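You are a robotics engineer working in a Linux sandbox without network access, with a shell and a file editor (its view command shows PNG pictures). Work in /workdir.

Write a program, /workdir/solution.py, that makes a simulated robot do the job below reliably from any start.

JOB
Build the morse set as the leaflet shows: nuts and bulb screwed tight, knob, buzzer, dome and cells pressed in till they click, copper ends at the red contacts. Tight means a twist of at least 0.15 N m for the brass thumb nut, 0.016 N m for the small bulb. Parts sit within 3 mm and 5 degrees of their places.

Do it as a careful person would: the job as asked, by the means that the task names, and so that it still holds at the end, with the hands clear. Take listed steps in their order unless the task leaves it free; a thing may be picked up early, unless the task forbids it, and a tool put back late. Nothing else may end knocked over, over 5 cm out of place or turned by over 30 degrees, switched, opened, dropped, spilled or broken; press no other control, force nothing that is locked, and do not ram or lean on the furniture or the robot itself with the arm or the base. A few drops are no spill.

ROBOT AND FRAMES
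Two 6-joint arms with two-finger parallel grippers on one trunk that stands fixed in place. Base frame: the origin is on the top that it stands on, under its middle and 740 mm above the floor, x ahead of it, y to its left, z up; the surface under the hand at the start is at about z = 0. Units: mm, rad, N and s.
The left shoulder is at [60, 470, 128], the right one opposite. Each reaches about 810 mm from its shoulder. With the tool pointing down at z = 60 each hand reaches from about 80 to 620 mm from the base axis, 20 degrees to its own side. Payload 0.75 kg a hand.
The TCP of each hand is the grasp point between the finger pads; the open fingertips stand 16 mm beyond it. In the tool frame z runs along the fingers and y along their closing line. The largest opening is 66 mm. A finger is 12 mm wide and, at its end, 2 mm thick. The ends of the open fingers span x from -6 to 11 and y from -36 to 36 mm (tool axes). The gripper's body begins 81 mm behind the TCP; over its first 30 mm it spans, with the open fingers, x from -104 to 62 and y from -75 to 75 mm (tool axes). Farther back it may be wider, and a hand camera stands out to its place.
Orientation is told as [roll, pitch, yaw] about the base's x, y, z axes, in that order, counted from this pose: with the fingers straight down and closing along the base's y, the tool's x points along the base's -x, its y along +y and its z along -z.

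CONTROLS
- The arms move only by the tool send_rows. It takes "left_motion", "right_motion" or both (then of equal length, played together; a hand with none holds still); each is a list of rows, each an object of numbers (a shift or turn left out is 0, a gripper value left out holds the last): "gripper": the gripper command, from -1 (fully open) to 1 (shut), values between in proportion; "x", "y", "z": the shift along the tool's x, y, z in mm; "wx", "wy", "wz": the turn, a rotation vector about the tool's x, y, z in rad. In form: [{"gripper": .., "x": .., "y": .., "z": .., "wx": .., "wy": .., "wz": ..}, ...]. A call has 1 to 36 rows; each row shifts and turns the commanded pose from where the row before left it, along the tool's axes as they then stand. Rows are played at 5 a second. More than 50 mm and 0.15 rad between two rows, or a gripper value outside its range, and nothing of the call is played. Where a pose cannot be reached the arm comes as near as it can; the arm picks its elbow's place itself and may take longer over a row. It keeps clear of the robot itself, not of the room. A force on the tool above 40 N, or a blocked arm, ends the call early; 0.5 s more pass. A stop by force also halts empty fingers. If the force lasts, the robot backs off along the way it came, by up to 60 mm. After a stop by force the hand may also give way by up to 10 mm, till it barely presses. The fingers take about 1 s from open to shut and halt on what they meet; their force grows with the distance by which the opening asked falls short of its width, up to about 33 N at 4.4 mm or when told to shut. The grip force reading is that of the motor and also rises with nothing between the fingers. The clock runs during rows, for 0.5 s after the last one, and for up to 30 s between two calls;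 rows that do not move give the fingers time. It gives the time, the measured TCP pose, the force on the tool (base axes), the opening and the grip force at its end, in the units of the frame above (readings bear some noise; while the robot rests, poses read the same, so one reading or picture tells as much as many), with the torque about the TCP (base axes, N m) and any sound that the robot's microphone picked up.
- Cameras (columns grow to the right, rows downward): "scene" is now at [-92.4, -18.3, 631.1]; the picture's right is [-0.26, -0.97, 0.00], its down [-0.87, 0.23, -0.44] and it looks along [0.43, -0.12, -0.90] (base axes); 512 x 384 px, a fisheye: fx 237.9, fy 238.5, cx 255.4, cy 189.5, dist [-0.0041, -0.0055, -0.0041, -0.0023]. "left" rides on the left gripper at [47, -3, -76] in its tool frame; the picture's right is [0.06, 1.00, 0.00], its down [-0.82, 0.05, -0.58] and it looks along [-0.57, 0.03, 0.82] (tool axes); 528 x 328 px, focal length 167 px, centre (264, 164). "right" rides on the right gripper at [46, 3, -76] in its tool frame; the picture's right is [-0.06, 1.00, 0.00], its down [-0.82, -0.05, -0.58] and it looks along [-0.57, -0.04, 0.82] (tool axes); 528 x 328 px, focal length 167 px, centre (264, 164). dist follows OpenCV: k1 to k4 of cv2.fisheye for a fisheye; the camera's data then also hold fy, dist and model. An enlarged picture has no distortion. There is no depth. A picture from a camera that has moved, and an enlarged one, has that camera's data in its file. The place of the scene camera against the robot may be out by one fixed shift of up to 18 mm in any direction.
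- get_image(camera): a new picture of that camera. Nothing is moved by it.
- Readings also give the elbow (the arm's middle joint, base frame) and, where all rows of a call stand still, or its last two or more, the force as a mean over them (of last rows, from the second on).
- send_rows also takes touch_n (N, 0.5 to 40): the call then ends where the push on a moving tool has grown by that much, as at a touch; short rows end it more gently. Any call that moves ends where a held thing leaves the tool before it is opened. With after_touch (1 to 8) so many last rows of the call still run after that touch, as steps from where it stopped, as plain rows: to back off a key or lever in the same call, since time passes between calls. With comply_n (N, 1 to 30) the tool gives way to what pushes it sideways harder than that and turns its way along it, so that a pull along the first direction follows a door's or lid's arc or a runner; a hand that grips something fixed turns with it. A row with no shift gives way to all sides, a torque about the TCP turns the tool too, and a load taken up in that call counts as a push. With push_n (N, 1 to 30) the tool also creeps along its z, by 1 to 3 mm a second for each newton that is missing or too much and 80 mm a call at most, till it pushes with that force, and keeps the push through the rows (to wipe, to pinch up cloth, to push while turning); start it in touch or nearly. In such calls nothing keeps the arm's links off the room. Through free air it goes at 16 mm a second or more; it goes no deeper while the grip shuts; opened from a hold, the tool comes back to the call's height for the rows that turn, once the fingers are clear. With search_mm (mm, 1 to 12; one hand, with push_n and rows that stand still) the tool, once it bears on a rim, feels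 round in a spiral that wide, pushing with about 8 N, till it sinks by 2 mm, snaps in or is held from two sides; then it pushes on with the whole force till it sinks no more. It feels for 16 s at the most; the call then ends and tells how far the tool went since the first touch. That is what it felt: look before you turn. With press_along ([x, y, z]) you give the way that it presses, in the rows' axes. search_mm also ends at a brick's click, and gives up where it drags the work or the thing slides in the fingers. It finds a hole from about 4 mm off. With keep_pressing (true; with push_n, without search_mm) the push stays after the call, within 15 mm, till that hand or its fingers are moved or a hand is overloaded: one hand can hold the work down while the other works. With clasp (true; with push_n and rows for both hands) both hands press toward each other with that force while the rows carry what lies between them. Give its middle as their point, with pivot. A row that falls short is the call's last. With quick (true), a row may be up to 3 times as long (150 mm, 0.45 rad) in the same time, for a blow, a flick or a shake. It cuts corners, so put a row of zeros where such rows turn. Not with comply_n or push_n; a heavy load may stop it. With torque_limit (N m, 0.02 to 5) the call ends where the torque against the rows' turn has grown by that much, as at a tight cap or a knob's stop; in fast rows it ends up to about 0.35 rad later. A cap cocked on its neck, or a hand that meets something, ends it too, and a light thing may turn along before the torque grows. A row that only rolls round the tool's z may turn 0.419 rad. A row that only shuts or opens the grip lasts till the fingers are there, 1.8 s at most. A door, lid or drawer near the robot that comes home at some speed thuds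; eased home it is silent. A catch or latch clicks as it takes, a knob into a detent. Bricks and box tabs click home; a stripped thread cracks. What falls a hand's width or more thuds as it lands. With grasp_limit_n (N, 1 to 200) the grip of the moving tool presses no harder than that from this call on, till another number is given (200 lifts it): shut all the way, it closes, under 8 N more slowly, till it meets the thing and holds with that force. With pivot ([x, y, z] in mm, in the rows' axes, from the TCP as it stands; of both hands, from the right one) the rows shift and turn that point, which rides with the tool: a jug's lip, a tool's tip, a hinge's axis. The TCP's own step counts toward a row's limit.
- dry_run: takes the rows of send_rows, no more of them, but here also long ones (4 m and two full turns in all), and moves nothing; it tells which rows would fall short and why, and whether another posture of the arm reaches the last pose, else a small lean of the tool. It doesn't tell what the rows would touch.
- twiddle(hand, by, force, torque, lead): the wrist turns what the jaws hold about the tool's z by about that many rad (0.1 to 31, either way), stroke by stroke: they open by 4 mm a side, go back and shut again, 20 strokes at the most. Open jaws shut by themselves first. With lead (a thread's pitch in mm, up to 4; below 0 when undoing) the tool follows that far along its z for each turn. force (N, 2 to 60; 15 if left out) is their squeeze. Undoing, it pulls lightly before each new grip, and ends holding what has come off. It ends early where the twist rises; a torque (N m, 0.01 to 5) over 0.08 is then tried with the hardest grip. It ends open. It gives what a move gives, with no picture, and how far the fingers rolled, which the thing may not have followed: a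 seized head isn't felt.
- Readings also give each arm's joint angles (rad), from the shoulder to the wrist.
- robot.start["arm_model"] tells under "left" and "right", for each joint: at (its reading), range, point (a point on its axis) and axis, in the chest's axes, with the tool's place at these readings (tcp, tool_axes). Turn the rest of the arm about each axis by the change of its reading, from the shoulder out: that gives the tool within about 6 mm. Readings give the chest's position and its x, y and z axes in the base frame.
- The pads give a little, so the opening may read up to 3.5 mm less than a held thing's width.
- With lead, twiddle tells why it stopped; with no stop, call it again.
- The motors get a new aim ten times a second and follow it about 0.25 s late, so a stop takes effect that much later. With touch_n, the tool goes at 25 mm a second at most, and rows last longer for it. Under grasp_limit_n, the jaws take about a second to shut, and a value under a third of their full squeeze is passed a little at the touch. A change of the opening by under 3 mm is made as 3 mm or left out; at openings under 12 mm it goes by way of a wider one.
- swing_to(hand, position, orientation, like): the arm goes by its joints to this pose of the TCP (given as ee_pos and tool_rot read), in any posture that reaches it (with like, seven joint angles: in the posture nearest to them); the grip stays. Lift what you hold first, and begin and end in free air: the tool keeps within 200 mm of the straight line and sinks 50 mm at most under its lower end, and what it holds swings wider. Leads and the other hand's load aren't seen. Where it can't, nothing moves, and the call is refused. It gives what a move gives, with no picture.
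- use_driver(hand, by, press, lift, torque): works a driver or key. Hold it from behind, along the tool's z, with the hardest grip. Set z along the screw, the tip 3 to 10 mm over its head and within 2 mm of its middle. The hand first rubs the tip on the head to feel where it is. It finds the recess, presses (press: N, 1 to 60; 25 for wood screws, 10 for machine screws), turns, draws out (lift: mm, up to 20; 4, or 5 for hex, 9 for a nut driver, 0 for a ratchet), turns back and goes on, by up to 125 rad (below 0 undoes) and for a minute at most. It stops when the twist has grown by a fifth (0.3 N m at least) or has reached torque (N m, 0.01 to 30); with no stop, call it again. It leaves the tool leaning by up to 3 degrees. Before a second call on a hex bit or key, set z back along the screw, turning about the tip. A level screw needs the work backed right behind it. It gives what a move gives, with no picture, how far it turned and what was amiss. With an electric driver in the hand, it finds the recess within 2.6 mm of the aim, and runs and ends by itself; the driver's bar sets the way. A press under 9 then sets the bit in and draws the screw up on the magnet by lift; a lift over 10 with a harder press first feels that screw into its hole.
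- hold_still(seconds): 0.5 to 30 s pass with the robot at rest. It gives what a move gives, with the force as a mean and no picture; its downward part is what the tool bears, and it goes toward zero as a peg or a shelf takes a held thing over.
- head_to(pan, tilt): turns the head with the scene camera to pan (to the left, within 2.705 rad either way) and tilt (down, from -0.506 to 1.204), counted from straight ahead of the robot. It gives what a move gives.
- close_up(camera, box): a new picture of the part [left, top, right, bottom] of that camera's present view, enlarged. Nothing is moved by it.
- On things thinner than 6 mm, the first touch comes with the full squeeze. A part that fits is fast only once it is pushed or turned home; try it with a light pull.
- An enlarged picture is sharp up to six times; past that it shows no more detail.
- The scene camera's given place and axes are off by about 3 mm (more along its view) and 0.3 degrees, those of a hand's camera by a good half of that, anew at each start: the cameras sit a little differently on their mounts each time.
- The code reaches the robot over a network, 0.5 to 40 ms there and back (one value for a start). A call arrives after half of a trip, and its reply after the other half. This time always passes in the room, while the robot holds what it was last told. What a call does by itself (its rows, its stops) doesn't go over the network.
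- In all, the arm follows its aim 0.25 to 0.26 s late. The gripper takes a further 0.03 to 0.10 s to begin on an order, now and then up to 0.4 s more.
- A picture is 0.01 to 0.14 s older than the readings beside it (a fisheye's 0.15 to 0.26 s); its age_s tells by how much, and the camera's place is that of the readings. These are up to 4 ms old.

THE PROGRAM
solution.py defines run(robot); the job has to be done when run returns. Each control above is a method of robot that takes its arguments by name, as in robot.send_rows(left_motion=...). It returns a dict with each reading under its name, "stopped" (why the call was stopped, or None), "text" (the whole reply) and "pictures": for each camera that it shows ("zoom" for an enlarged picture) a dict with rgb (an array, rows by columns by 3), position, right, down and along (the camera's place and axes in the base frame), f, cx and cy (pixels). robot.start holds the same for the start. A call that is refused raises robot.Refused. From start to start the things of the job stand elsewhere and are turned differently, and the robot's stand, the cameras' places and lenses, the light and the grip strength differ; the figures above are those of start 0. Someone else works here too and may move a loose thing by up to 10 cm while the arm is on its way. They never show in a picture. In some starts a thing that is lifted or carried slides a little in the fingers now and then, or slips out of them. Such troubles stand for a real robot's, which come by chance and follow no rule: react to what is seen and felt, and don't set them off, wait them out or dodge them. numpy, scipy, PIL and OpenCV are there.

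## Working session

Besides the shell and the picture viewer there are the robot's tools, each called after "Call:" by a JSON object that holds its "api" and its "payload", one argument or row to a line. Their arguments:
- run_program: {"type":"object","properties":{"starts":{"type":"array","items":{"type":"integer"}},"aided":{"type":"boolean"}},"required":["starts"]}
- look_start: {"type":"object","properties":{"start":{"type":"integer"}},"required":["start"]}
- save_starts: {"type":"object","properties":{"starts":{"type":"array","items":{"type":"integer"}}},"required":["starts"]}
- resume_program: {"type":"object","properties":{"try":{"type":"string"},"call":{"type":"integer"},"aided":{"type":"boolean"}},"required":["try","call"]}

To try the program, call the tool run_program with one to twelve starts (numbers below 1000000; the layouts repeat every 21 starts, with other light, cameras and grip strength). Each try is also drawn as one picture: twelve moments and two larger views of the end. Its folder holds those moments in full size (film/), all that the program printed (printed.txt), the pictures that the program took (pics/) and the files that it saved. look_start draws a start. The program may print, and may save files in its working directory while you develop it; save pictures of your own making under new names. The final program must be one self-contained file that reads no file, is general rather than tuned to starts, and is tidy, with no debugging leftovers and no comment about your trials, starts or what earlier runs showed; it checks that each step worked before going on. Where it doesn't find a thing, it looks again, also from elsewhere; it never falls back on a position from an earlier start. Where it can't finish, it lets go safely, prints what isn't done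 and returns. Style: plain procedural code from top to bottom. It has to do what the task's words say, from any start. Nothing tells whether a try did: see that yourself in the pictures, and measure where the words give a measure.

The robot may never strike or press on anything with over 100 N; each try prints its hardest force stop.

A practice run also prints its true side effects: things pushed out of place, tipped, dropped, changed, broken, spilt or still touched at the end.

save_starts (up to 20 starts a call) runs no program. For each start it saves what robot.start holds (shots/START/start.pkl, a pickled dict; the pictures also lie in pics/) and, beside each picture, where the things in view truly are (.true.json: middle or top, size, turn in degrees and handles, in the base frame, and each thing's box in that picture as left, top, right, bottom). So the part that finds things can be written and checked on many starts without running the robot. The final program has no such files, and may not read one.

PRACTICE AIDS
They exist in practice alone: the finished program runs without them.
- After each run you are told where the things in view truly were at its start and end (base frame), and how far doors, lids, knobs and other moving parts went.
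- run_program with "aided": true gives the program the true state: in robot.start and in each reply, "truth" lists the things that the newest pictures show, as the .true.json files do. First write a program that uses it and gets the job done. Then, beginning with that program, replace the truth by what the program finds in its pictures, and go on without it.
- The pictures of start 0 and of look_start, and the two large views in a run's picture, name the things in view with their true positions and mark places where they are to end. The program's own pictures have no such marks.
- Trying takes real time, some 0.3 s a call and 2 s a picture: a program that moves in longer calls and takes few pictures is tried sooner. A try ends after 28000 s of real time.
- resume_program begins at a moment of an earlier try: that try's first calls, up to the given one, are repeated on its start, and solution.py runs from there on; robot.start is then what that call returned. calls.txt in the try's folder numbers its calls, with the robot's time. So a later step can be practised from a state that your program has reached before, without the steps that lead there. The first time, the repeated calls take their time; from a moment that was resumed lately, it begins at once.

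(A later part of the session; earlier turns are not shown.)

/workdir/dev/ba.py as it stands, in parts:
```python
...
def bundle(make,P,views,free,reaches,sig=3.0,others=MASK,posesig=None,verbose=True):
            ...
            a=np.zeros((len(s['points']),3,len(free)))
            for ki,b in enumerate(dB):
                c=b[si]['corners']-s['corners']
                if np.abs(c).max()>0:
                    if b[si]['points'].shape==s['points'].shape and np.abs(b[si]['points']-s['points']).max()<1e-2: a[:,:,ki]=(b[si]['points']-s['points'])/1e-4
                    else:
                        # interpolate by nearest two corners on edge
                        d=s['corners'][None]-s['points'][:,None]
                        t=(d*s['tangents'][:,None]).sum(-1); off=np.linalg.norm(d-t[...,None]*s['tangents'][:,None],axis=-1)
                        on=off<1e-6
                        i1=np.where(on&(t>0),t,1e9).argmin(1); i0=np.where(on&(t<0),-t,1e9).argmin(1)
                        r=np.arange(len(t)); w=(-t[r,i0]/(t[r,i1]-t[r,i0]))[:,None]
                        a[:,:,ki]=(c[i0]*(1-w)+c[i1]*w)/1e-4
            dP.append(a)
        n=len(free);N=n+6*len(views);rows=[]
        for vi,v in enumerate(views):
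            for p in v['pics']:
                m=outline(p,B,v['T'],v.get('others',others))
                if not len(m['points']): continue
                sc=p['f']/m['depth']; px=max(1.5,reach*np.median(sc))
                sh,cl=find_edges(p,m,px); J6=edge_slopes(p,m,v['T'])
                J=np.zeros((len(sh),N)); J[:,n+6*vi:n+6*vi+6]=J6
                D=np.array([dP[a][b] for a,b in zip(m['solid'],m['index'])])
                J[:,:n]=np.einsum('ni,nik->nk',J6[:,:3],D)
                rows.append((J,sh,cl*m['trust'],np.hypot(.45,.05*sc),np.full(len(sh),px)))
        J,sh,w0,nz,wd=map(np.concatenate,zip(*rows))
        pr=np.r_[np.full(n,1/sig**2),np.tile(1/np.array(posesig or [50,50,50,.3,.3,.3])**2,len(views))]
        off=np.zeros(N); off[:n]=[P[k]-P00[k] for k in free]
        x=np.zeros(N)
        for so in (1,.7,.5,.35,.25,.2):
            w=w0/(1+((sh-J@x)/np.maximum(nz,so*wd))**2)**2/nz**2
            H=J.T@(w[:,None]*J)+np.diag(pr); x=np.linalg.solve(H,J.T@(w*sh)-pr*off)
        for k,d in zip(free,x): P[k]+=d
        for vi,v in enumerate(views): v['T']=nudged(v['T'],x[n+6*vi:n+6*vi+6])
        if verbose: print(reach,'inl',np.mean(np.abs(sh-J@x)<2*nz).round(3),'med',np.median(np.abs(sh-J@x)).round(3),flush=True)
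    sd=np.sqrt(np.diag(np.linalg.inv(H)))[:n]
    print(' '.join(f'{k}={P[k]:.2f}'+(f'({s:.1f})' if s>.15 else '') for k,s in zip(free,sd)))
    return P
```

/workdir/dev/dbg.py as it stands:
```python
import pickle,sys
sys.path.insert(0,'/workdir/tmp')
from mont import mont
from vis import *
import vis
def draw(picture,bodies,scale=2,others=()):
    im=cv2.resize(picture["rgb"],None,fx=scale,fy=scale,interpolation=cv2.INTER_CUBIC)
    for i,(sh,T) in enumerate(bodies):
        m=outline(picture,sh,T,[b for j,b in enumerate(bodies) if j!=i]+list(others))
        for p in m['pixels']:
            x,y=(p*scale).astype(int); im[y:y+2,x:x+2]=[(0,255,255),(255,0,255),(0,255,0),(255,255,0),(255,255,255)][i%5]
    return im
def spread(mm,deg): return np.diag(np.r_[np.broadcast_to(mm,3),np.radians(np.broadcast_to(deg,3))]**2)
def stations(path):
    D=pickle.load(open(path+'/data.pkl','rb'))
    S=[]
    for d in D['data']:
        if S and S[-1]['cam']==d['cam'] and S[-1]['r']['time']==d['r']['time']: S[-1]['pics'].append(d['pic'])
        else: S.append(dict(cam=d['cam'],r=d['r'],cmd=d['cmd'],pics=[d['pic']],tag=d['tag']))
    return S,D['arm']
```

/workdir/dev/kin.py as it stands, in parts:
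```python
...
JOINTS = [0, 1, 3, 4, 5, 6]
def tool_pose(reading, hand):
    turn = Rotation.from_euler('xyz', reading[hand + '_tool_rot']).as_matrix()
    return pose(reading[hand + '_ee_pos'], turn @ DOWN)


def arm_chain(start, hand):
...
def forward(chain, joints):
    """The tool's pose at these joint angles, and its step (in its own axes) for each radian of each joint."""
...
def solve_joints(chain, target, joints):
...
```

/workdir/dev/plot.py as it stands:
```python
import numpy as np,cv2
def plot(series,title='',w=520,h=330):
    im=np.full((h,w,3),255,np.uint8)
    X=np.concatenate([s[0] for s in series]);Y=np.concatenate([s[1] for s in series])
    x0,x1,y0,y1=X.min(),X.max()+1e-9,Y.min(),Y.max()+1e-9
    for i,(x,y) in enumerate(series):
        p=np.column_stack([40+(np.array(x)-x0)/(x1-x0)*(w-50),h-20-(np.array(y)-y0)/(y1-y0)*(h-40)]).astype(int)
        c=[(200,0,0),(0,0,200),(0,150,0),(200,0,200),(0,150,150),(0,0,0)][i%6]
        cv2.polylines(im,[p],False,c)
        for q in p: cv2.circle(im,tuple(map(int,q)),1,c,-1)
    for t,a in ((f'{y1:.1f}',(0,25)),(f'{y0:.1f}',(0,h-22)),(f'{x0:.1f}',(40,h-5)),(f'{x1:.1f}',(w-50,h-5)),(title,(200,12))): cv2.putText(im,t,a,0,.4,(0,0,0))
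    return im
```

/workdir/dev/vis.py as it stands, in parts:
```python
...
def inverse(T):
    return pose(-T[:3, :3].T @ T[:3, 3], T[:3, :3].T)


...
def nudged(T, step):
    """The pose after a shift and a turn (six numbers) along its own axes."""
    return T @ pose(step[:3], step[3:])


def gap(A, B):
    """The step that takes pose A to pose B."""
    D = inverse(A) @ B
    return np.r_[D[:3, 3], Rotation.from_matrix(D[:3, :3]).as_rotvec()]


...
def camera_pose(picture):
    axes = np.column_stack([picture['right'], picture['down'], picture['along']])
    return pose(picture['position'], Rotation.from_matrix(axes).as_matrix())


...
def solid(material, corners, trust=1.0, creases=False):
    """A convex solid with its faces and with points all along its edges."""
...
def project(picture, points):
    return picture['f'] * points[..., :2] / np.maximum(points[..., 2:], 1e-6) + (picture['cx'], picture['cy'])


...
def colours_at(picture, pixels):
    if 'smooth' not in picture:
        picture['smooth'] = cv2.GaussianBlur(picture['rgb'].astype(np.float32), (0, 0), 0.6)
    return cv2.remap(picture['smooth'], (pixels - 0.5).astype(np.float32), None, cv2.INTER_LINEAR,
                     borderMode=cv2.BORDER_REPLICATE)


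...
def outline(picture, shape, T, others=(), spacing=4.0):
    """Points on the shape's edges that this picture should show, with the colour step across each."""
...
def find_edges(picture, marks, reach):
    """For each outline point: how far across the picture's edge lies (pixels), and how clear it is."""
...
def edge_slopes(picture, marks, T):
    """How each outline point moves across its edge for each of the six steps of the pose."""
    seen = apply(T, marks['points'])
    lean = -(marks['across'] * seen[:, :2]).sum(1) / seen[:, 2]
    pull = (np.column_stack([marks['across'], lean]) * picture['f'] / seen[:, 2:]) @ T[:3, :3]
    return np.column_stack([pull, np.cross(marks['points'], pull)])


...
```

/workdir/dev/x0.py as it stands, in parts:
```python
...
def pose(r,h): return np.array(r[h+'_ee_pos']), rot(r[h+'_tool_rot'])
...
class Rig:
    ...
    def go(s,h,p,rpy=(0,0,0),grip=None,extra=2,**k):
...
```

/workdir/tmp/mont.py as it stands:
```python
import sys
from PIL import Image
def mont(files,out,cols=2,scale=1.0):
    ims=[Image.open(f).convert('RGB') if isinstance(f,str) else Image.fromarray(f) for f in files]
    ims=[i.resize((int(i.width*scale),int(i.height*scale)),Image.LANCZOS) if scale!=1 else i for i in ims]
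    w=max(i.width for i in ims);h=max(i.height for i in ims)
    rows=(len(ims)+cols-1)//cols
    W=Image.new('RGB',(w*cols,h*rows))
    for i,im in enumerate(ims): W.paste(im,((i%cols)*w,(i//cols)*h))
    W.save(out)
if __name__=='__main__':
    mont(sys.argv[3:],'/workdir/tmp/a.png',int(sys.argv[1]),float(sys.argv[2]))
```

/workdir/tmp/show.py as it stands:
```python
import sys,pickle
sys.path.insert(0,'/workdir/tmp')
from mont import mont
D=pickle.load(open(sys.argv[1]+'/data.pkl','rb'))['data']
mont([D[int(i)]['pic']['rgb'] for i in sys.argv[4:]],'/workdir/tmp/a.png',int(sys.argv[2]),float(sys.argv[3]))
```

View /workdir/tmp/a.png

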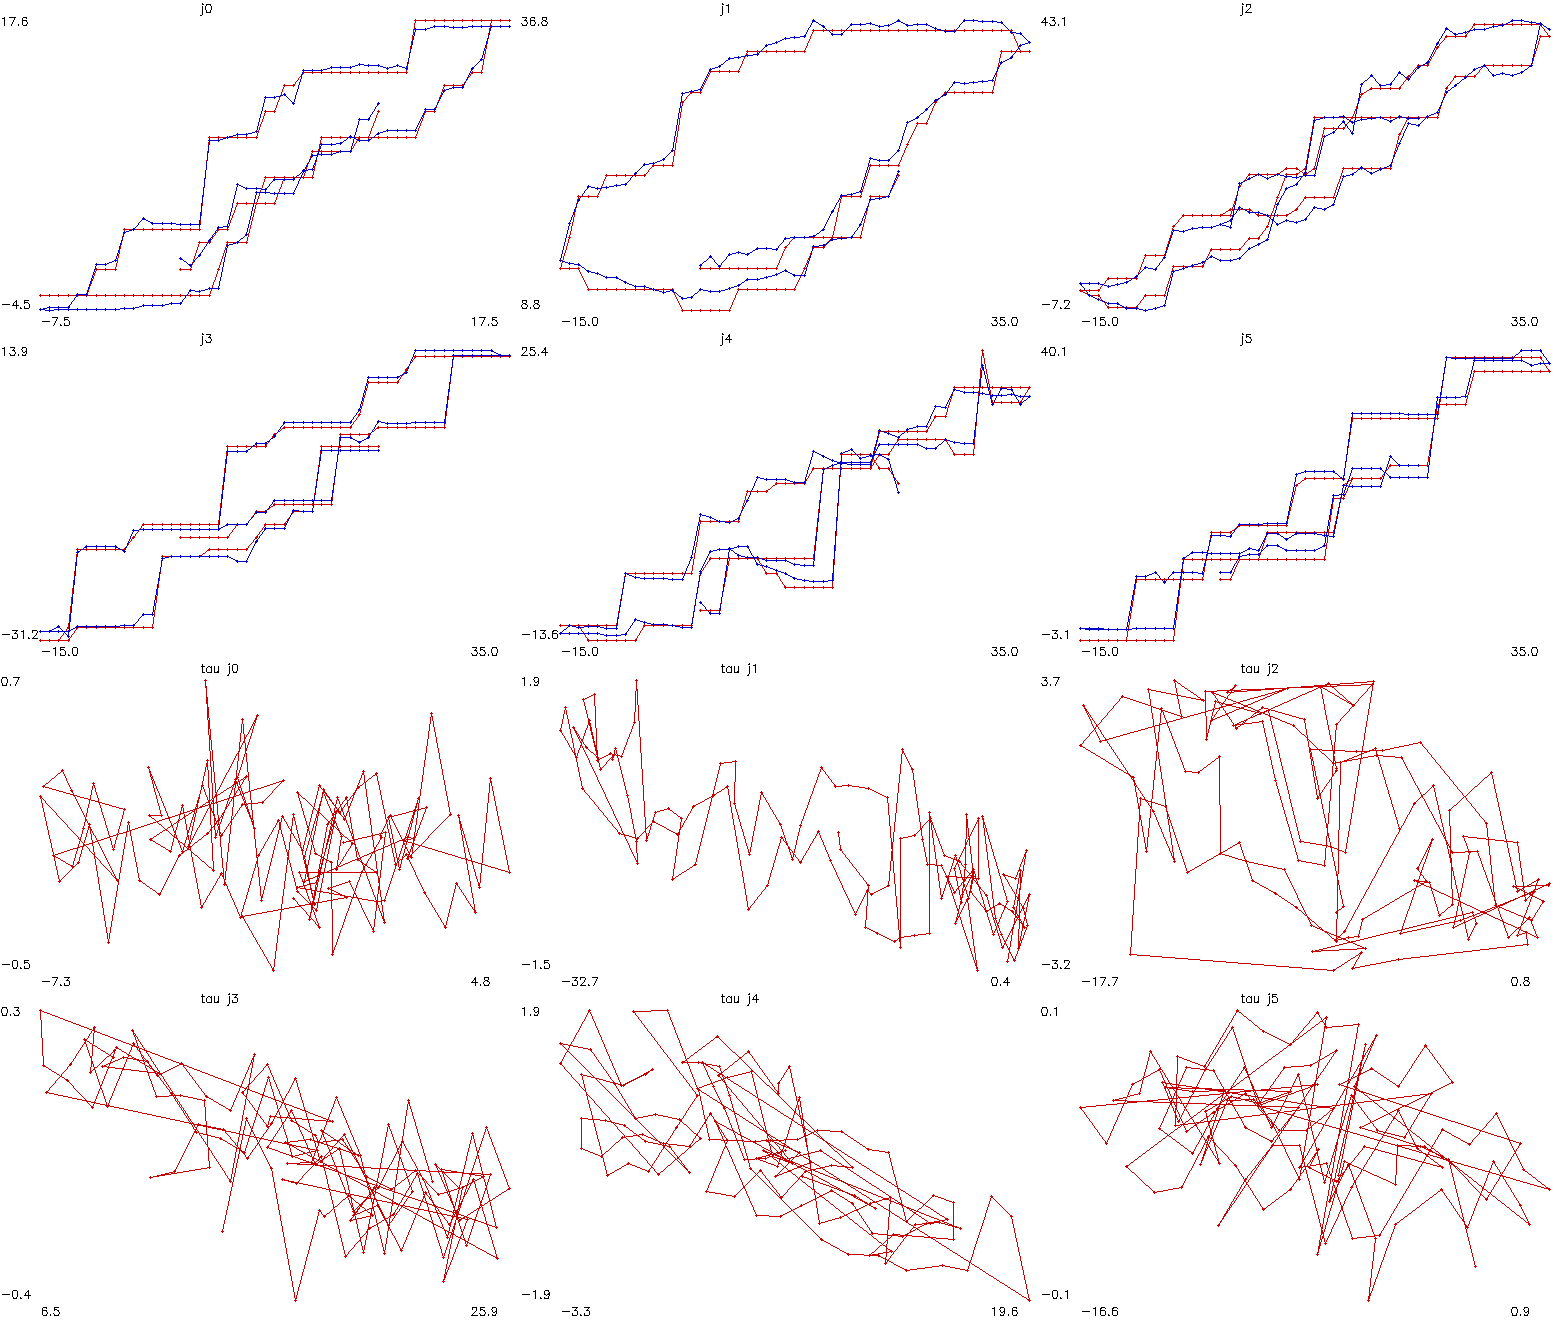

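```bash
cd /workdir/dev; cat > t6.py <<'E'
from dbg import *
from kin import *
from plot import plot
np.set_printoptions(suppress=True,linewidth=200)
rec=pickle.load(open('/workdir/runs/007_start1/rec.pkl','rb'))
st=pickle.load(open('/workdir/shots/1/start.pkl','rb'));h='left';ch=arm_chain(st,h)
ims=[]
for j in (0,3,4,5):
    R=[r for r in rec if r[0]==j]; qc=np.array([r[1] for r in R]);qr=np.array([np.take(r[2][h+'_joint angles'],JOINTS) for r in R])
    qi=np.array([solve_joints(ch,tool_pose(r[2],h),q) for r,q in zip(R,qr)])
    n=np.arange(len(R))
    ims.append(plot([(n,(qi[:,k]-qi[0,k])*1e3) for k in range(6)],f'j{j}',780,330))
    pm=np.array([r[2][h+'_ee_pos'] for r in R]);pc=np.array([forward(ch,q)[0][:3,3] for q in qc])
    ims.append(plot([(n,pm[:,k]-pc[0,k]) for k in range(3)]+[(n,pc[:,k]-pc[0,k]) for k in range(3)],f'pos j{j}',780,330))
mont(ims,'/workdir/tmp/a.png',2)
E
python3 t6.py
```

```text
(no output)
```

View /workdir/tmp/a.png

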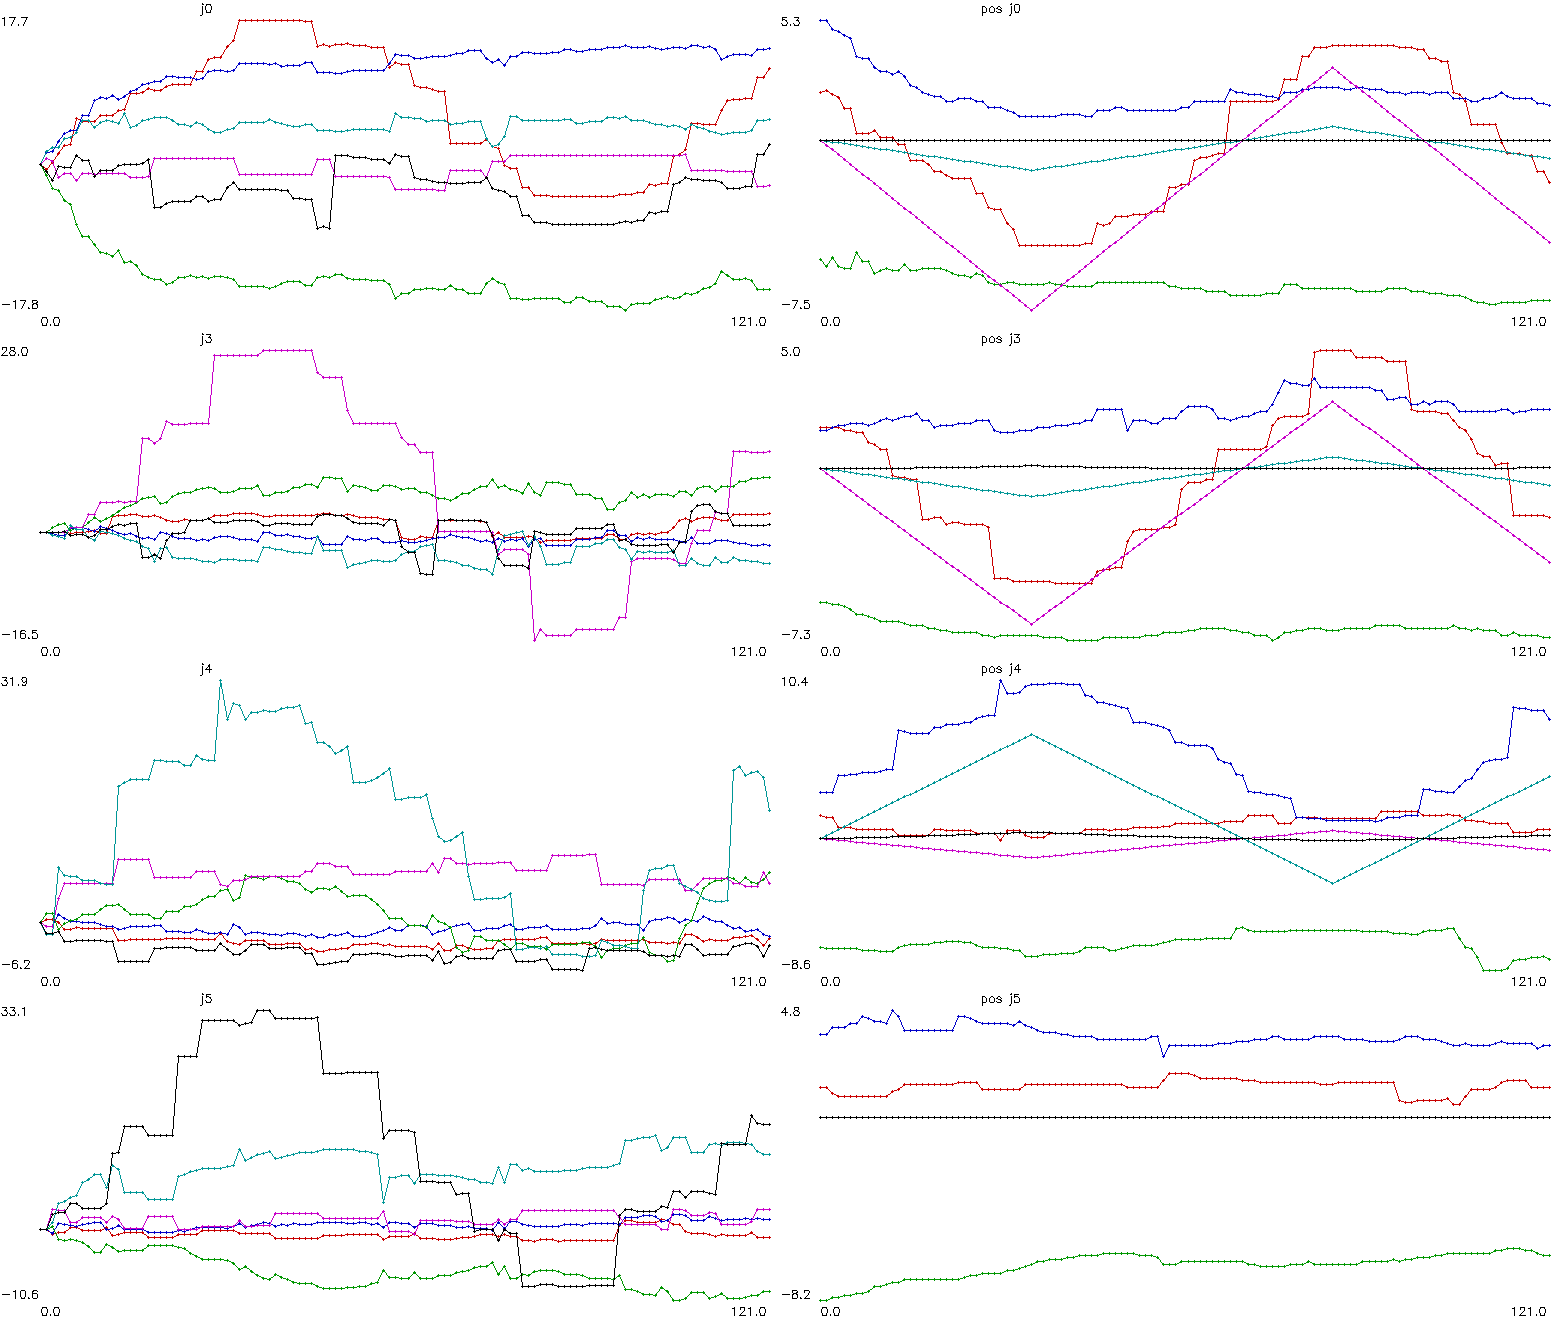

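```bash
cd /workdir; cat > solution.py <<'E'
import sys; sys.path.insert(0,'/workdir/dev')
from x0 import Rig
import pickle
from kin import *
def run(robot):
    g=Rig(robot); h='left'
    ch=arm_chain(robot.start,h)
    g.go('left',(200,250,200)); g.go(h,(140,40,110),(0,0,-1.0))
    qc=solve_joints(ch,pose(*g.cmd[h]),np.take(g.r[h+'_joint angles'],JOINTS))
    T0=pose(*g.cmd[h])
    rec=[]
    def play(tag,Ts,**k):
        rows=[]
        for T in Ts:
            s=gap(pose(*g.cmd[h]),T); g.cmd[h]=(T[:3,3],T[:3,:3]); rows.append(dict(zip(('x','y','z','wx','wy','wz'),map(float,s))))
        r=robot.send_rows(left_motion=rows,**k)
        rec.append((tag,Ts[-1],{k:v for k,v in r.items() if k.startswith(h) or k=='time'}))
    def up(z,dx=0,dy=0): return pose((dx,dy,z))@T0
    for i in range(8): play('zero',[T0]*10)
    for i in range(8):
        r=robot.hold_still(seconds=2); rec.append(('hold',T0,{k:v for k,v in r.items() if k.startswith(h) or k=='time'}))
    for i in range(12): play('updown20',[up(10),up(20),up(20),up(15),up(10),up(5),T0,T0])
    for i in range(12): play('updown20slow',[up(10),up(20),up(20)]+[up(z) for z in range(18,-1,-2)])
    for i in range(12): play('joint',[forward(ch,qc+k*np.array([.02,-.05,-.04,.03,.03,.03]))[0] for k in (.5,1,1,.75,.5,.25,0,0)])
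    for i in range(12): play('jointlin',[pose((.3*i,0,0))@forward(ch,qc+k*np.array([.02,-.05,-.04,.03,.03,.03]))[0] for k in (.5,1,1,.75,.5,.25,0,0)])
    for i in range(12): play('degauss',[forward(ch,qc+(-1)**(k//2)*(1-(k//2)/12)*np.array([.008,-.025,-.02,.012,.012,.012]))[0] for k in range(26)])
    for i in range(12): play('degausslin',[pose((.3*i,0,0))@forward(ch,qc+(-1)**(k//2)*(1-(k//2)/12)*np.array([.008,-.025,-.02,.012,.012,.012]))[0] for k in range(26)])
    for i in range(12): play('tiny',[up(0.01*(i%2))]*3)
    for i in range(12): play('updown6',[up(6),up(6),up(4),up(2),T0,T0])
    pickle.dump(rec,open('rec.pkl','wb'))
E
```

```text
(no output)
```

Call:
{"api": "run_program", "payload": {
  "starts": [1]
}}

```text
start 1: the program ran to its end; ended at 330 s after 114 calls; force stops 0; side effects: none; picture: runs/008_start1/film.png
truly, at the start (base frame, mm): morse board middle [183.0, -18.0, 20.0], turned -90.0 degrees; spacer block middle [233.0, 190.0, 10.0], turned 0.0 degrees; brass strip middle [165.0, 265.0, 21.0], turned 0.0 degrees; brass thumb nut middle [153.0, 189.0, 11.0], turned 90.0 degrees; brass thumb nut middle [107.0, 189.0, 11.0], turned 90.0 degrees; round cell middle [218.0, -271.0, 17.0], turned -92.0 degrees; round cell middle [215.0, -341.0, 17.0], turned 88.0 degrees; key knob middle [62.0, 189.0, 15.0], turned 90.0 degrees; buzzer middle [143.0, -263.0, 14.0], turned 88.0 degrees; lamp dome middle [140.0, -343.0, 23.0], turned 88.0 degrees; orange t-shirt middle [289.0, 547.0, 31.0], its own corners (two of the hem, then the upper outer ends) [[321.0, 558.0, 9.0], [295.0, 565.0, 1.0], [231.0, 633.0, 1.0], [316.0, 447.0, 2.0]], the middle of its top edge [245.0, 530.0, 2.0], 21% lying open; buzzer parts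 tray middle [167.0, -304.0, 7.0], turned -92.0 degrees; magnifying glass middle [630.0, 560.0, 9.0], turned -65.0 degrees; tape measure middle [650.0, -530.0, 33.0], turned -70.0 degrees; key parts tray middle [165.0, 225.0, 10.0], turned -90.0 degrees; morse set leaflet middle [415.0, -15.0, 133.0], turned -89.0 degrees
truly, at the end (base frame, mm): morse board middle [183.0, -18.0, 20.0], turned -90.0 degrees; spacer block middle [233.0, 190.0, 10.0], turned 0.0 degrees; brass strip middle [165.0, 265.0, 21.0], turned 0.0 degrees; brass thumb nut middle [153.0, 189.0, 11.0], turned 90.0 degrees; brass thumb nut middle [107.0, 189.0, 11.0], turned 90.0 degrees; round cell middle [218.0, -271.0, 17.0], turned -92.0 degrees; round cell middle [215.0, -341.0, 17.0], turned 88.0 degrees; key knob middle [62.0, 189.0, 15.0], turned 90.0 degrees; buzzer middle [143.0, -263.0, 14.0], turned 88.0 degrees; lamp dome middle [140.0, -343.0, 23.0], turned 88.0 degrees; key parts tray middle [165.0, 225.0, 10.0], turned -90.0 degrees; morse set leaflet middle [415.0, -15.0, 133.0], turned -89.0 degrees; buzzer parts tray middle [167.0, -304.0, 7.0], turned -92.0 degrees; tape measure middle [650.0, -530.0, 33.0], turned -70.0 degrees; offcut bin middle [620.0, -680.0, 63.0], turned -90.0 degrees
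```

```bash
cd /workdir/dev; cat > t7.py <<'E'
from dbg import *
from kin import *
np.set_printoptions(suppress=True,linewidth=200)
rec=pickle.load(open('/workdir/runs/008_start1/rec.pkl','rb'));h='left'
for tag in dict.fromkeys(r[0] for r in rec):
    R=[r for r in rec if r[0]==tag]
    e=np.array([r[2][h+'_ee_pos']-r[1][:3,3] for r in R]); F=np.array([r[2][h+'_wrist_force'] for r in R]);q=np.array([r[2][h+'_joint angles'] for r in R])
    print(tag,'sd',e[1:].std(0).round(2),'F',F.mean(0).round(1),F[1:].std(0).round(1),'qsd',(q[1:].std(0)*1e3).round(1)); print('  x',e[:,0].round(1),'\n  y',e[:,1].round(1),' z',e[[0,-1],2].round(1))
E
python3 t7.py
```

```text
zero sd [0.1  0.35 0.06] F [-0.9  6.  -0.4] [0.6 1.6 0.7] qsd [0.3 0.5 0.  1.4 0.  1.  0. ]
  x [1.8 1.8 1.8 1.8 1.6 1.6 1.6 1.6] 
  y [5.1 4.9 4.7 4.5 4.2 4.1 4.  3.9]  z [-5.3 -5.1]
hold sd [0.05 0.1  0.18] F [-0.3  2.1 -0.1] [0.5 0.5 0.5] qsd [0.  0.7 0.  0.  1.  0.  0.7]
  x [1.5 1.5 1.5 1.5 1.5 1.6 1.6 1.5] 
  y [3.9 3.8 3.8 3.8 3.8 3.6 3.6 3.6]  z [-5.1 -5.7]
updown20 sd [0.25 0.76 1.29] F [ 0.4 -2.7  4.3] [0.6 1.1 0.8] qsd [0.6 1.8 0.  4.  0.8 2.6 0. ]
  x [2.2 2.2 2.  2.5 2.6 2.  2.3 2.2 2.  1.7 1.9 2.1] 
  y [ 1.4  0.9  1.3  1.6  0.5  0.3 -0.2 -0.4  0.9  2.3  1.   0.2]  z [-2.1 -3.6]
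updown20slow sd [0.32 0.48 0.53] F [ 0.5 -2.9  4.2] [0.5 0.7 0.4] qsd [0.9 0.8 0.  1.8 0.  1.9 1. ]
  x [2.  2.  2.  2.3 2.3 2.6 2.6 2.3 2.1 1.6 1.7 1.8] 
  y [0.1 0.2 0.7 1.8 0.4 0.8 0.1 0.3 1.2 1.1 0.9 0.5]  z [-2.  -1.7]
joint sd [0.77 0.57 0.81] F [-0.  -1.7  4.2] [0.5 0.4 0.4] qsd [1.7 2.7 0.  1.5 1.  1.7 2.9]
  x [ 1.  -0.2 -0.3  1.6  0.5  0.1  1.2  1.7  1.   1.6  0.7 -0.5] 
  y [-0.4 -0.8  0.1  0.2 -0.8 -0.3 -0.8  0.6  0.8  0.4 -0.6  0.2]  z [-2.1 -0.8]
jointlin sd [0.94 0.53 0.7 ] F [ 0.  -1.3  4.3] [0.5 1.7 0.9] qsd [3.5 2.1 0.  2.7 1.4 2.9 5.1]
  x [ 0.6 -0.2  0.4  1.7  1.1  1.1  1.6  3.4  2.1  0.5  0.5  1.1] 
  y [-0.5 -0.2  0.2 -0.1  0.4 -0.4  0.9 -0.1 -0.4 -1.3  0.3 -0.1]  z [-1.2  0.3]
degauss sd [0.52 1.24 1.1 ] F [-0.  -0.4 -1.4] [0.6 3.2 1.1] qsd [1.7 4.2 0.  7.8 1.  5.7 2.1]
  x [2.3 1.7 2.1 1.  1.2 2.6 1.1 1.2 1.  1.8 0.9 1.8] 
  y [-0.1  1.  -0.   2.1 -0.4 -1.9 -0.5 -1.5 -2.2 -0.9 -0.7 -1.8]  z [-5.5 -6.6]
degausslin sd [0.75 1.14 1.69] F [-0.6  2.1 -1.6] [1.2 5.6 1.7] qsd [1.7 5.3 0.  6.  1.4 3.8 2.7]
  x [-0.2  1.3  0.5 -0.5 -1.1 -0.2  1.  -0.1 -0.5  0.3 -0.7 -1. ] 
  y [-1.4 -2.3 -2.2 -2.8 -2.1 -1.8 -1.4 -2.4 -3.4 -5.5 -4.3 -3.1]  z [-3.6 -5.1]
tiny sd [0.15 0.1  0.21] F [ 0.5 -1.6 -0.6] [0.5 0.6 0.4] qsd [0.5 0.  0.  1.  0.  0.5 0. ]
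  x [0.8 0.8 0.7 0.7 0.7 0.7 0.6 0.6 0.6 0.4 0.4 0.3] 
  y [-3.6 -3.7 -3.7 -3.8 -3.8 -3.9 -3.9 -4.  -4.  -3.9 -3.9 -3.9]  z [-4.8 -4.1]
updown6 sd [0.29 0.55 0.48] F [ 0.7 -4.1  1.7] [0.6 2.4 0.7] qsd [0.  0.4 0.  2.  0.  1.8 1. ]
  x [ 0.4  0.3  0.4  0.4  0.4  0.2 -0.1 -0.3  0.1 -0.3 -0.2 -0.3] 
  y [-4.7 -4.2 -5.7 -5.7 -5.6 -4.8 -4.6 -4.9 -5.4 -4.3 -5.7 -5.4]  z [-3.8 -2.1]
```

```bash
cd /workdir
python3 tmp/show.py runs/007_start1 2 1.45 0 1 4 5 10 11
```

```text
(no output)
```

View /workdir/tmp/a.png

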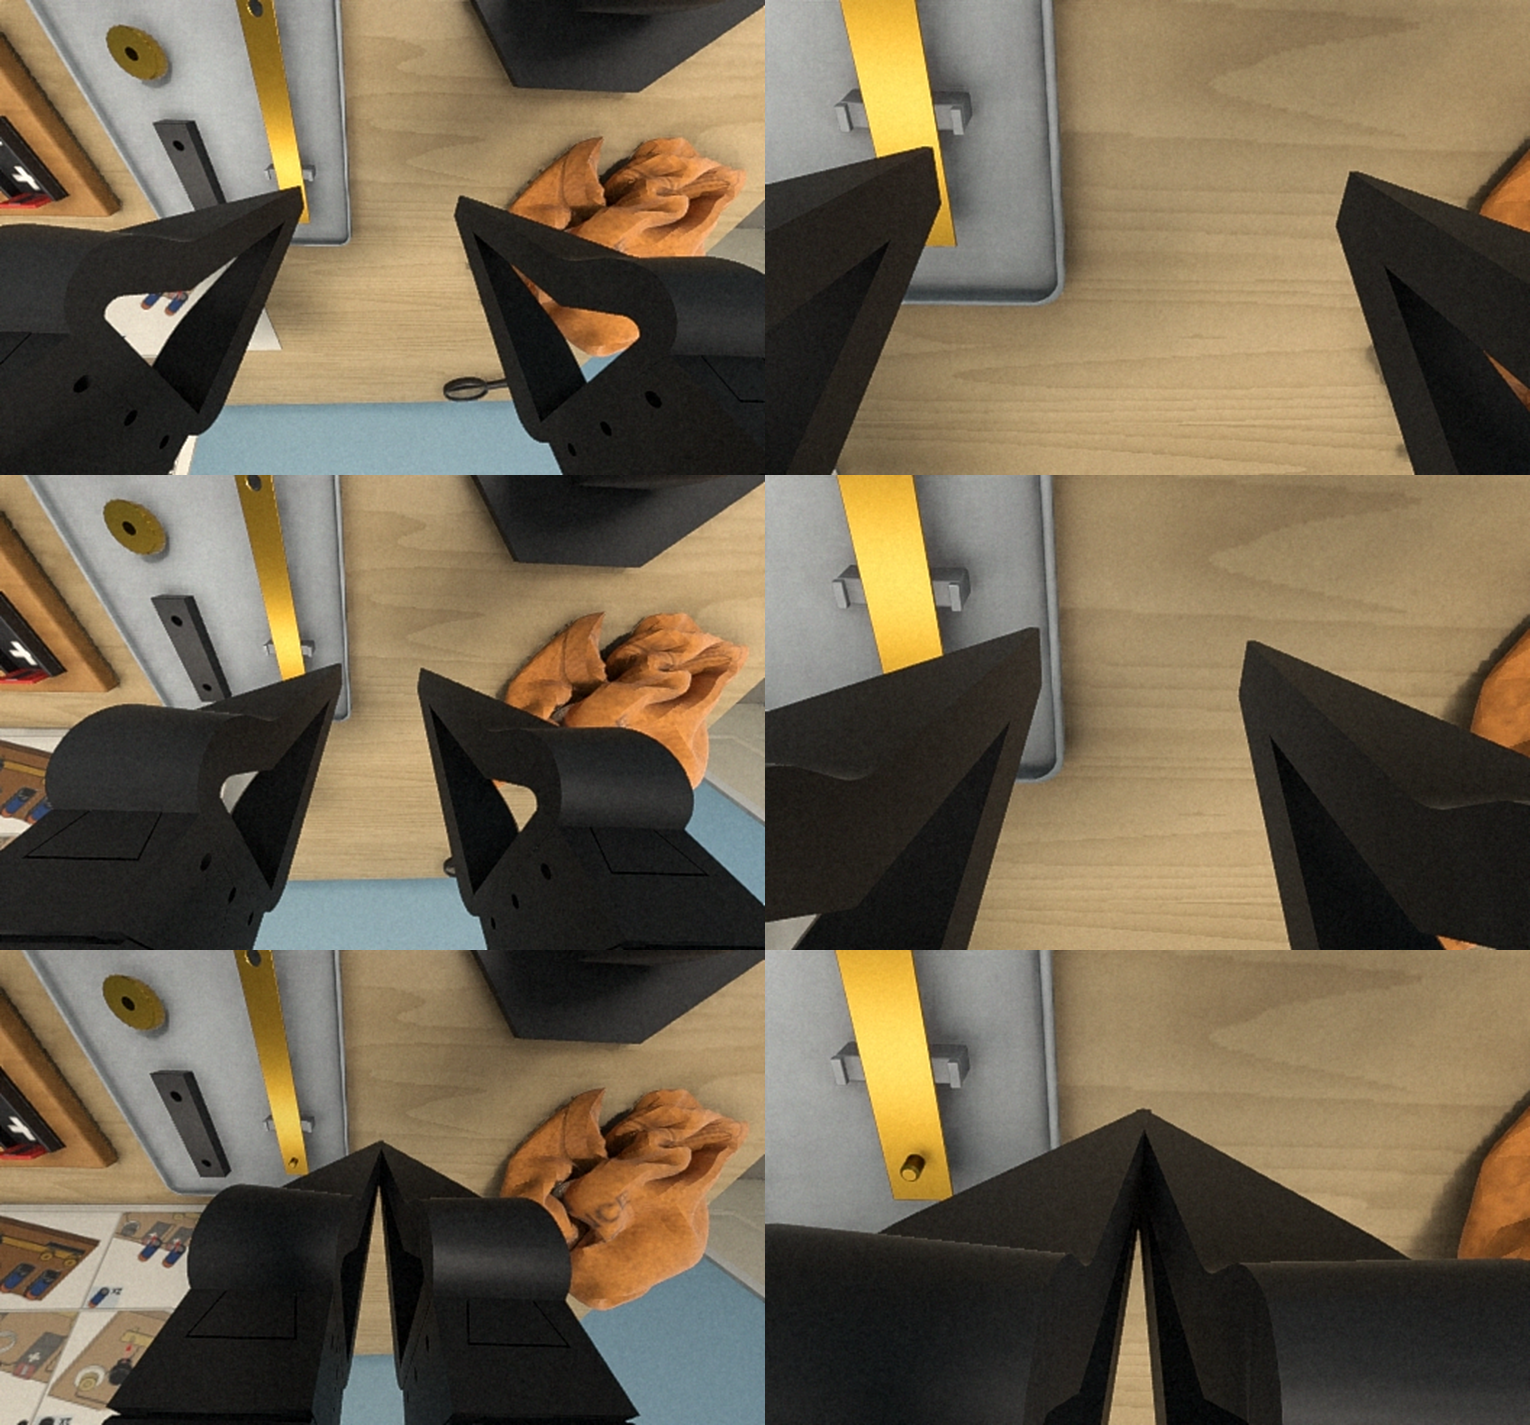

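```bash
cd /workdir/dev; cat > t8.py <<'E'
from dbg import *
from kin import *
np.set_printoptions(suppress=True,linewidth=200)
S,arm=stations('/workdir/runs/007_start1')
for h in ('left',):
    V=[s for s in S if s['cam']==h]
    M=inverse(tool_pose(V[0]['r'],h))@camera_pose(V[0]['pics'][0])
    phis=np.radians(np.r_[np.arange(22,36,1),np.arange(36,78,4)])
    sl=np.linspace(-1.4,1.4,1401)
    for phi in phis:
        out=[]
        for s in V:
            w=s['r'][h+'_width']
            d=np.column_stack([np.full_like(sl,-np.sin(phi)),sl,np.full_like(sl,np.cos(phi))])@M[:3,:3]
            px=project(s['pics'][0],d); c=colours_at(s['pics'][0],px[None])[0]
            px2=project(s['pics'][1],d); ok=(px2>2).all(1)&(px2<(526,326)).all(1); c[ok]=colours_at(s['pics'][1],px2[None])[0][ok]
            dark=c.max(1)<85
            mid=np.argmin(np.abs(sl-(-M[1,3]/90)))
            k=np.flatnonzero(dark[mid:]); 
            if not len(k): continue
            a=mid+k[0]; k2=np.flatnonzero(~dark[a:]); b=a+k2[0] if len(k2) else None
            out.append((w,sl[a],sl[b] if b else np.nan))
        o=np.array(out)
        if len(o)<3: continue
        txt=f'phi {np.degrees(phi):.0f}'
        for col,sel in((1,o[:,0]>5),(2,np.isfinite(o[:,2]))):
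            if sel.sum()<3: continue
            (rho,y0),res,_,_=np.linalg.lstsq(np.column_stack([o[sel,col],-np.ones(sel.sum())]),o[sel,0]/2-M[1,3],rcond=None)
            txt+=f'  | x {M[0,3]-rho*np.sin(phi):.1f} y {y0:.1f} z {M[2,3]+rho*np.cos(phi):.1f} res {np.sqrt(res.sum()):.1f}'
        print(txt)
E
python3 t8.py
```

```text
phi 22  | x 2528.6 y -3943.5 z -6218.3 res 9.9  | x 1396.5 y -2228.2 z -3416.3 res 12.1
phi 23  | x 1695.2 y -2463.3 z -3959.0 res 14.9  | x 1143.0 y -1707.4 z -2658.2 res 13.0
phi 24  | x 3732.9 y -5147.3 z -8354.7 res 13.7  | x 1512.3 y -2141.8 z -3367.1 res 12.1
phi 25  | x 3.2 y -1.1 z 17.9 res 0.1  | x 7.0 y 2.7 z 9.7 res 1.0
phi 26  | x 1.1 y -1.0 z 18.0 res 0.2  | x 8.1 y 5.8 z 3.7 res 0.9
phi 27  | x -1.0 y -1.0 z 18.1 res 0.1  | x 10.8 y 7.4 z -5.0 res 1.1
phi 28  | x -2.9 y -1.1 z 17.8 res 0.1  | x 10.4 y 10.4 z -7.2 res 0.7
phi 29  | x -5.0 y -1.0 z 17.8 res 0.1  | x 10.9 y 12.5 z -10.9 res 1.4
phi 30  | x -5.8 y -0.8 z 15.5 res 0.1  | x 11.6 y 14.4 z -14.7 res 1.1
phi 31  | x -6.5 y -0.6 z 13.1 res 0.1  | x 12.3 y 16.1 z -18.3 res 1.5
phi 32  | x -7.6 y -0.3 z 11.4 res 0.1  | x 13.7 y 17.2 z -22.7 res 2.6
phi 33  | x -8.2 y -0.1 z 9.0 res 0.1  | x 13.8 y 18.9 z -24.8 res 1.6
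phi 34  | x -8.9 y 0.0 z 6.9 res 0.0  | x 13.8 y 20.7 z -26.8 res 1.9
phi 35  | x -9.8 y 0.4 z 5.2 res 0.1  | x 14.3 y 21.3 z -29.2 res 1.2
phi 36  | x -10.3 y 0.5 z 3.0 res 0.1  | x 14.5 y 22.3 z -31.2 res 0.9
phi 40  | x -13.6 y 1.5 z -3.7 res 0.1  | x 25.2 y 22.7 z -49.9 res 0.7
phi 44  | x -15.8 y 2.1 z -10.8 res 0.1  | x 55.8 y -29.2 z -84.9 res 24.0
phi 48  | x -17.9 y 2.6 z -17.4 res 0.1  | x 60.2 y -35.4 z -87.7 res 24.4
phi 52  | x -20.4 y 3.7 z -23.2 res 0.2  | x 37.4 y -11.4 z -68.4 res 26.7
phi 56  | x -22.3 y 4.2 z -29.1 res 0.0  | x 59.2 y -29.1 z -84.0 res 26.4
phi 60  | x -24.5 y 4.8 z -34.5 res 0.1  | x 64.0 y -34.7 z -85.6 res 25.6
phi 64  | x -26.8 y 5.3 z -39.8 res 0.2  | x 49.8 y -19.9 z -77.1 res 24.9
phi 68  | x -151.8 y 32.8 z 4.6 res 13.3  | x 66.2 y -32.2 z -83.5 res 18.6
phi 72  | x -29.6 y 6.3 z -50.8 res 0.1  | x 17.5 y 23.4 z -66.1 res 0.5
phi 76  | x -22.4 y 7.0 z -58.4 res 0.1  | x 18.3 y 22.5 z -68.6 res 0.3
```

```bash
cd /workdir/dev; cat > ba2.py <<'E'
from dbg import *
def dpoints(make,P,free,B):
    dP=[np.zeros((len(s['points']),3,len(free))) for s in B]
    for ki,k in enumerate(free):
        Q=dict(P);Q[k]+=1e-4;b=make(Q)
        for si,s in enumerate(B):
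            c=b[si]['corners']-s['corners']
            if np.abs(c).max()>0 and s['trust']>0:
                if 'ends' not in s:
                    d=s['corners'][None]-s['points'][:,None]
                    t=(d*s['tangents'][:,None]).sum(-1); on=np.linalg.norm(d-t[...,None]*s['tangents'][:,None],axis=-1)<1e-6
                    i1=np.where(on&(t>0),t,1e9).argmin(1); i0=np.where(on&(t<0),-t,1e9).argmin(1)
                    r=np.arange(len(t)); s['ends']=(i0,i1,(-t[r,i0]/(t[r,i1]-t[r,i0]))[:,None])
                i0,i1,w=s['ends']; dP[si][:,:,ki]=(c[i0]*(1-w)+c[i1]*w)/1e-4
    return dP
def bundle2(P,poses,views,free,reaches,posesig,sig=3.0):
    """poses: list of T. views: dict(make, pics, pre (cam<-frame), id, others): T_cam = pre@poses[id]"""
    P=dict(P);P00=dict(P);poses0=list(poses);poses=list(poses)
    n=len(free);N=n+6*len(poses)
    for reach in reaches:
        rows=[];cache={}
        for v in views:
            if id(v['make']) not in cache:
                B=v['make'](P); cache[id(v['make'])]=(B,dpoints(v['make'],P,free,B))
            B,dP=cache[id(v['make'])]; T=v['pre']@poses[v['id']]
            for p in v['pics']:
                m=outline(p,B,T,v.get('others',()))
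                if not len(m['points']): continue
                sc=p['f']/m['depth']; px=max(1.5,reach*np.median(sc))
                sh,cl=find_edges(p,m,px); J6=edge_slopes(p,m,T)
                J=np.zeros((len(sh),N)); J[:,n+6*v['id']:n+6*v['id']+6]=J6
                J[:,:n]=np.einsum('ni,nik->nk',J6[:,:3],np.array([dP[a][b] for a,b in zip(m['solid'],m['index'])]))
                rows.append((J,sh,cl*m['trust'],np.hypot(.45,.08*sc),np.full(len(sh),px)))
        J,sh,w0,nz,wd=map(np.concatenate,zip(*rows))
        pr=np.r_[np.full(n,1/sig**2),np.tile(1/np.array(posesig)**2,len(poses))]
        off=np.r_[[P[k]-P00[k] for k in free],np.ravel([gap(a,b) for a,b in zip(poses0,poses)])]
        x=np.zeros(N)
        for so in (1,.7,.5,.35,.25,.2):
            w=w0/(1+((sh-J@x)/np.maximum(nz,so*wd))**2)**2/nz**2
            H=J.T@(w[:,None]*J)+np.diag(pr); x=np.linalg.solve(H,J.T@(w*sh)-pr*off)
        for k,d in zip(free,x): P[k]+=d
        poses=[nudged(T,x[n+6*i:n+6*i+6]) for i,T in enumerate(poses)]
    print('inl',np.mean(np.abs(sh-J@x)<2*nz).round(3),'med',np.median(np.abs(sh-J@x)).round(3))
    sd=np.sqrt(np.diag(np.linalg.inv(H)))[:n]
    print(' '.join(f'{k}={P[k]:.2f}'+(f'({s:.1f})' if s>.15 else '') for k,s in zip(free,sd)))
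    return P,poses
E
cat > t9.py <<'E'
from ba2 import *
from kin import *
np.set_printoptions(suppress=True,linewidth=200)
S,arm=stations('/workdir/runs/007_start1')
P=dict(x0=-4.8,x1=4.8,y0=0,y1=1.3,bx0=-20,bx1=20,by0=4.4,by1=17.5)
def fingers(P,w):
    g=type('g',(),P);out=[]
    for s in(-1,1):
        tip=[(x,s*(w/2+y),16) for x in(g.x0,g.x1) for y in(g.y0,g.y1)]
        mid=[(x,s*(w/2+y),-24) for x in(g.bx0,g.bx1) for y in(g.by0,g.by1)]
        out.append(solid('dark',tip+mid))
        out.append(solid('any',[(x,s*(w/2+y),z) for x,z,a,b in((-20,-24,4.4,18),(20,-24,4.4,18),(-30,-50,7,27),(24,-36,5.5,26),(30,-48,6,25),(30,-58,6,25),(18,-74,7,25),(-22,-74,7,25)) for y in(a,b)],trust=0))
    return out
views=[];poses=[]
for k,h in enumerate(('left','right')):
    V=[s for s in S if s['cam']==h]
    M=inverse(tool_pose(V[0]['r'],h))@camera_pose(V[0]['pics'][0])
    poses.append(inverse(M)@pose((-1,0,2) if k==0 else (1,1,1)))
    for s in V: views.append(dict(make=(lambda w:lambda P:fingers(P,w))(s['r'][h+'_width']),pics=s['pics'],pre=np.eye(4),id=k,M=M))
P,poses=bundle2(P,poses,views,list(P),(4,3,3,2,2,1,1,.5,.5),[3,3,3,.003,.003,.003])
for v in (views[0],views[-1]): print(gap(inverse(v['M']),poses[v['id']]).round(3))
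mont([draw(views[i]['pics'][j],[(views[i]['make'](P),poses[views[i]['id']])],1) for i,j in ((0,0),(0,1),(3,0),(3,1),(5,1),(9,1))],'/workdir/tmp/a.png',3)
E
python3 t9.py
```

```text
inl 0.902 med 0.122
x0=-3.44(1.2) x1=6.59(1.2) y0=-0.08 y1=1.39 bx0=-17.88(1.2) bx1=14.76(1.2) by0=3.99 by1=18.83(0.4)
[-1.389 -1.096  1.781  0.004  0.001  0.006]
[ 1.411  0.7    0.166 -0.003 -0.    -0.008]
```

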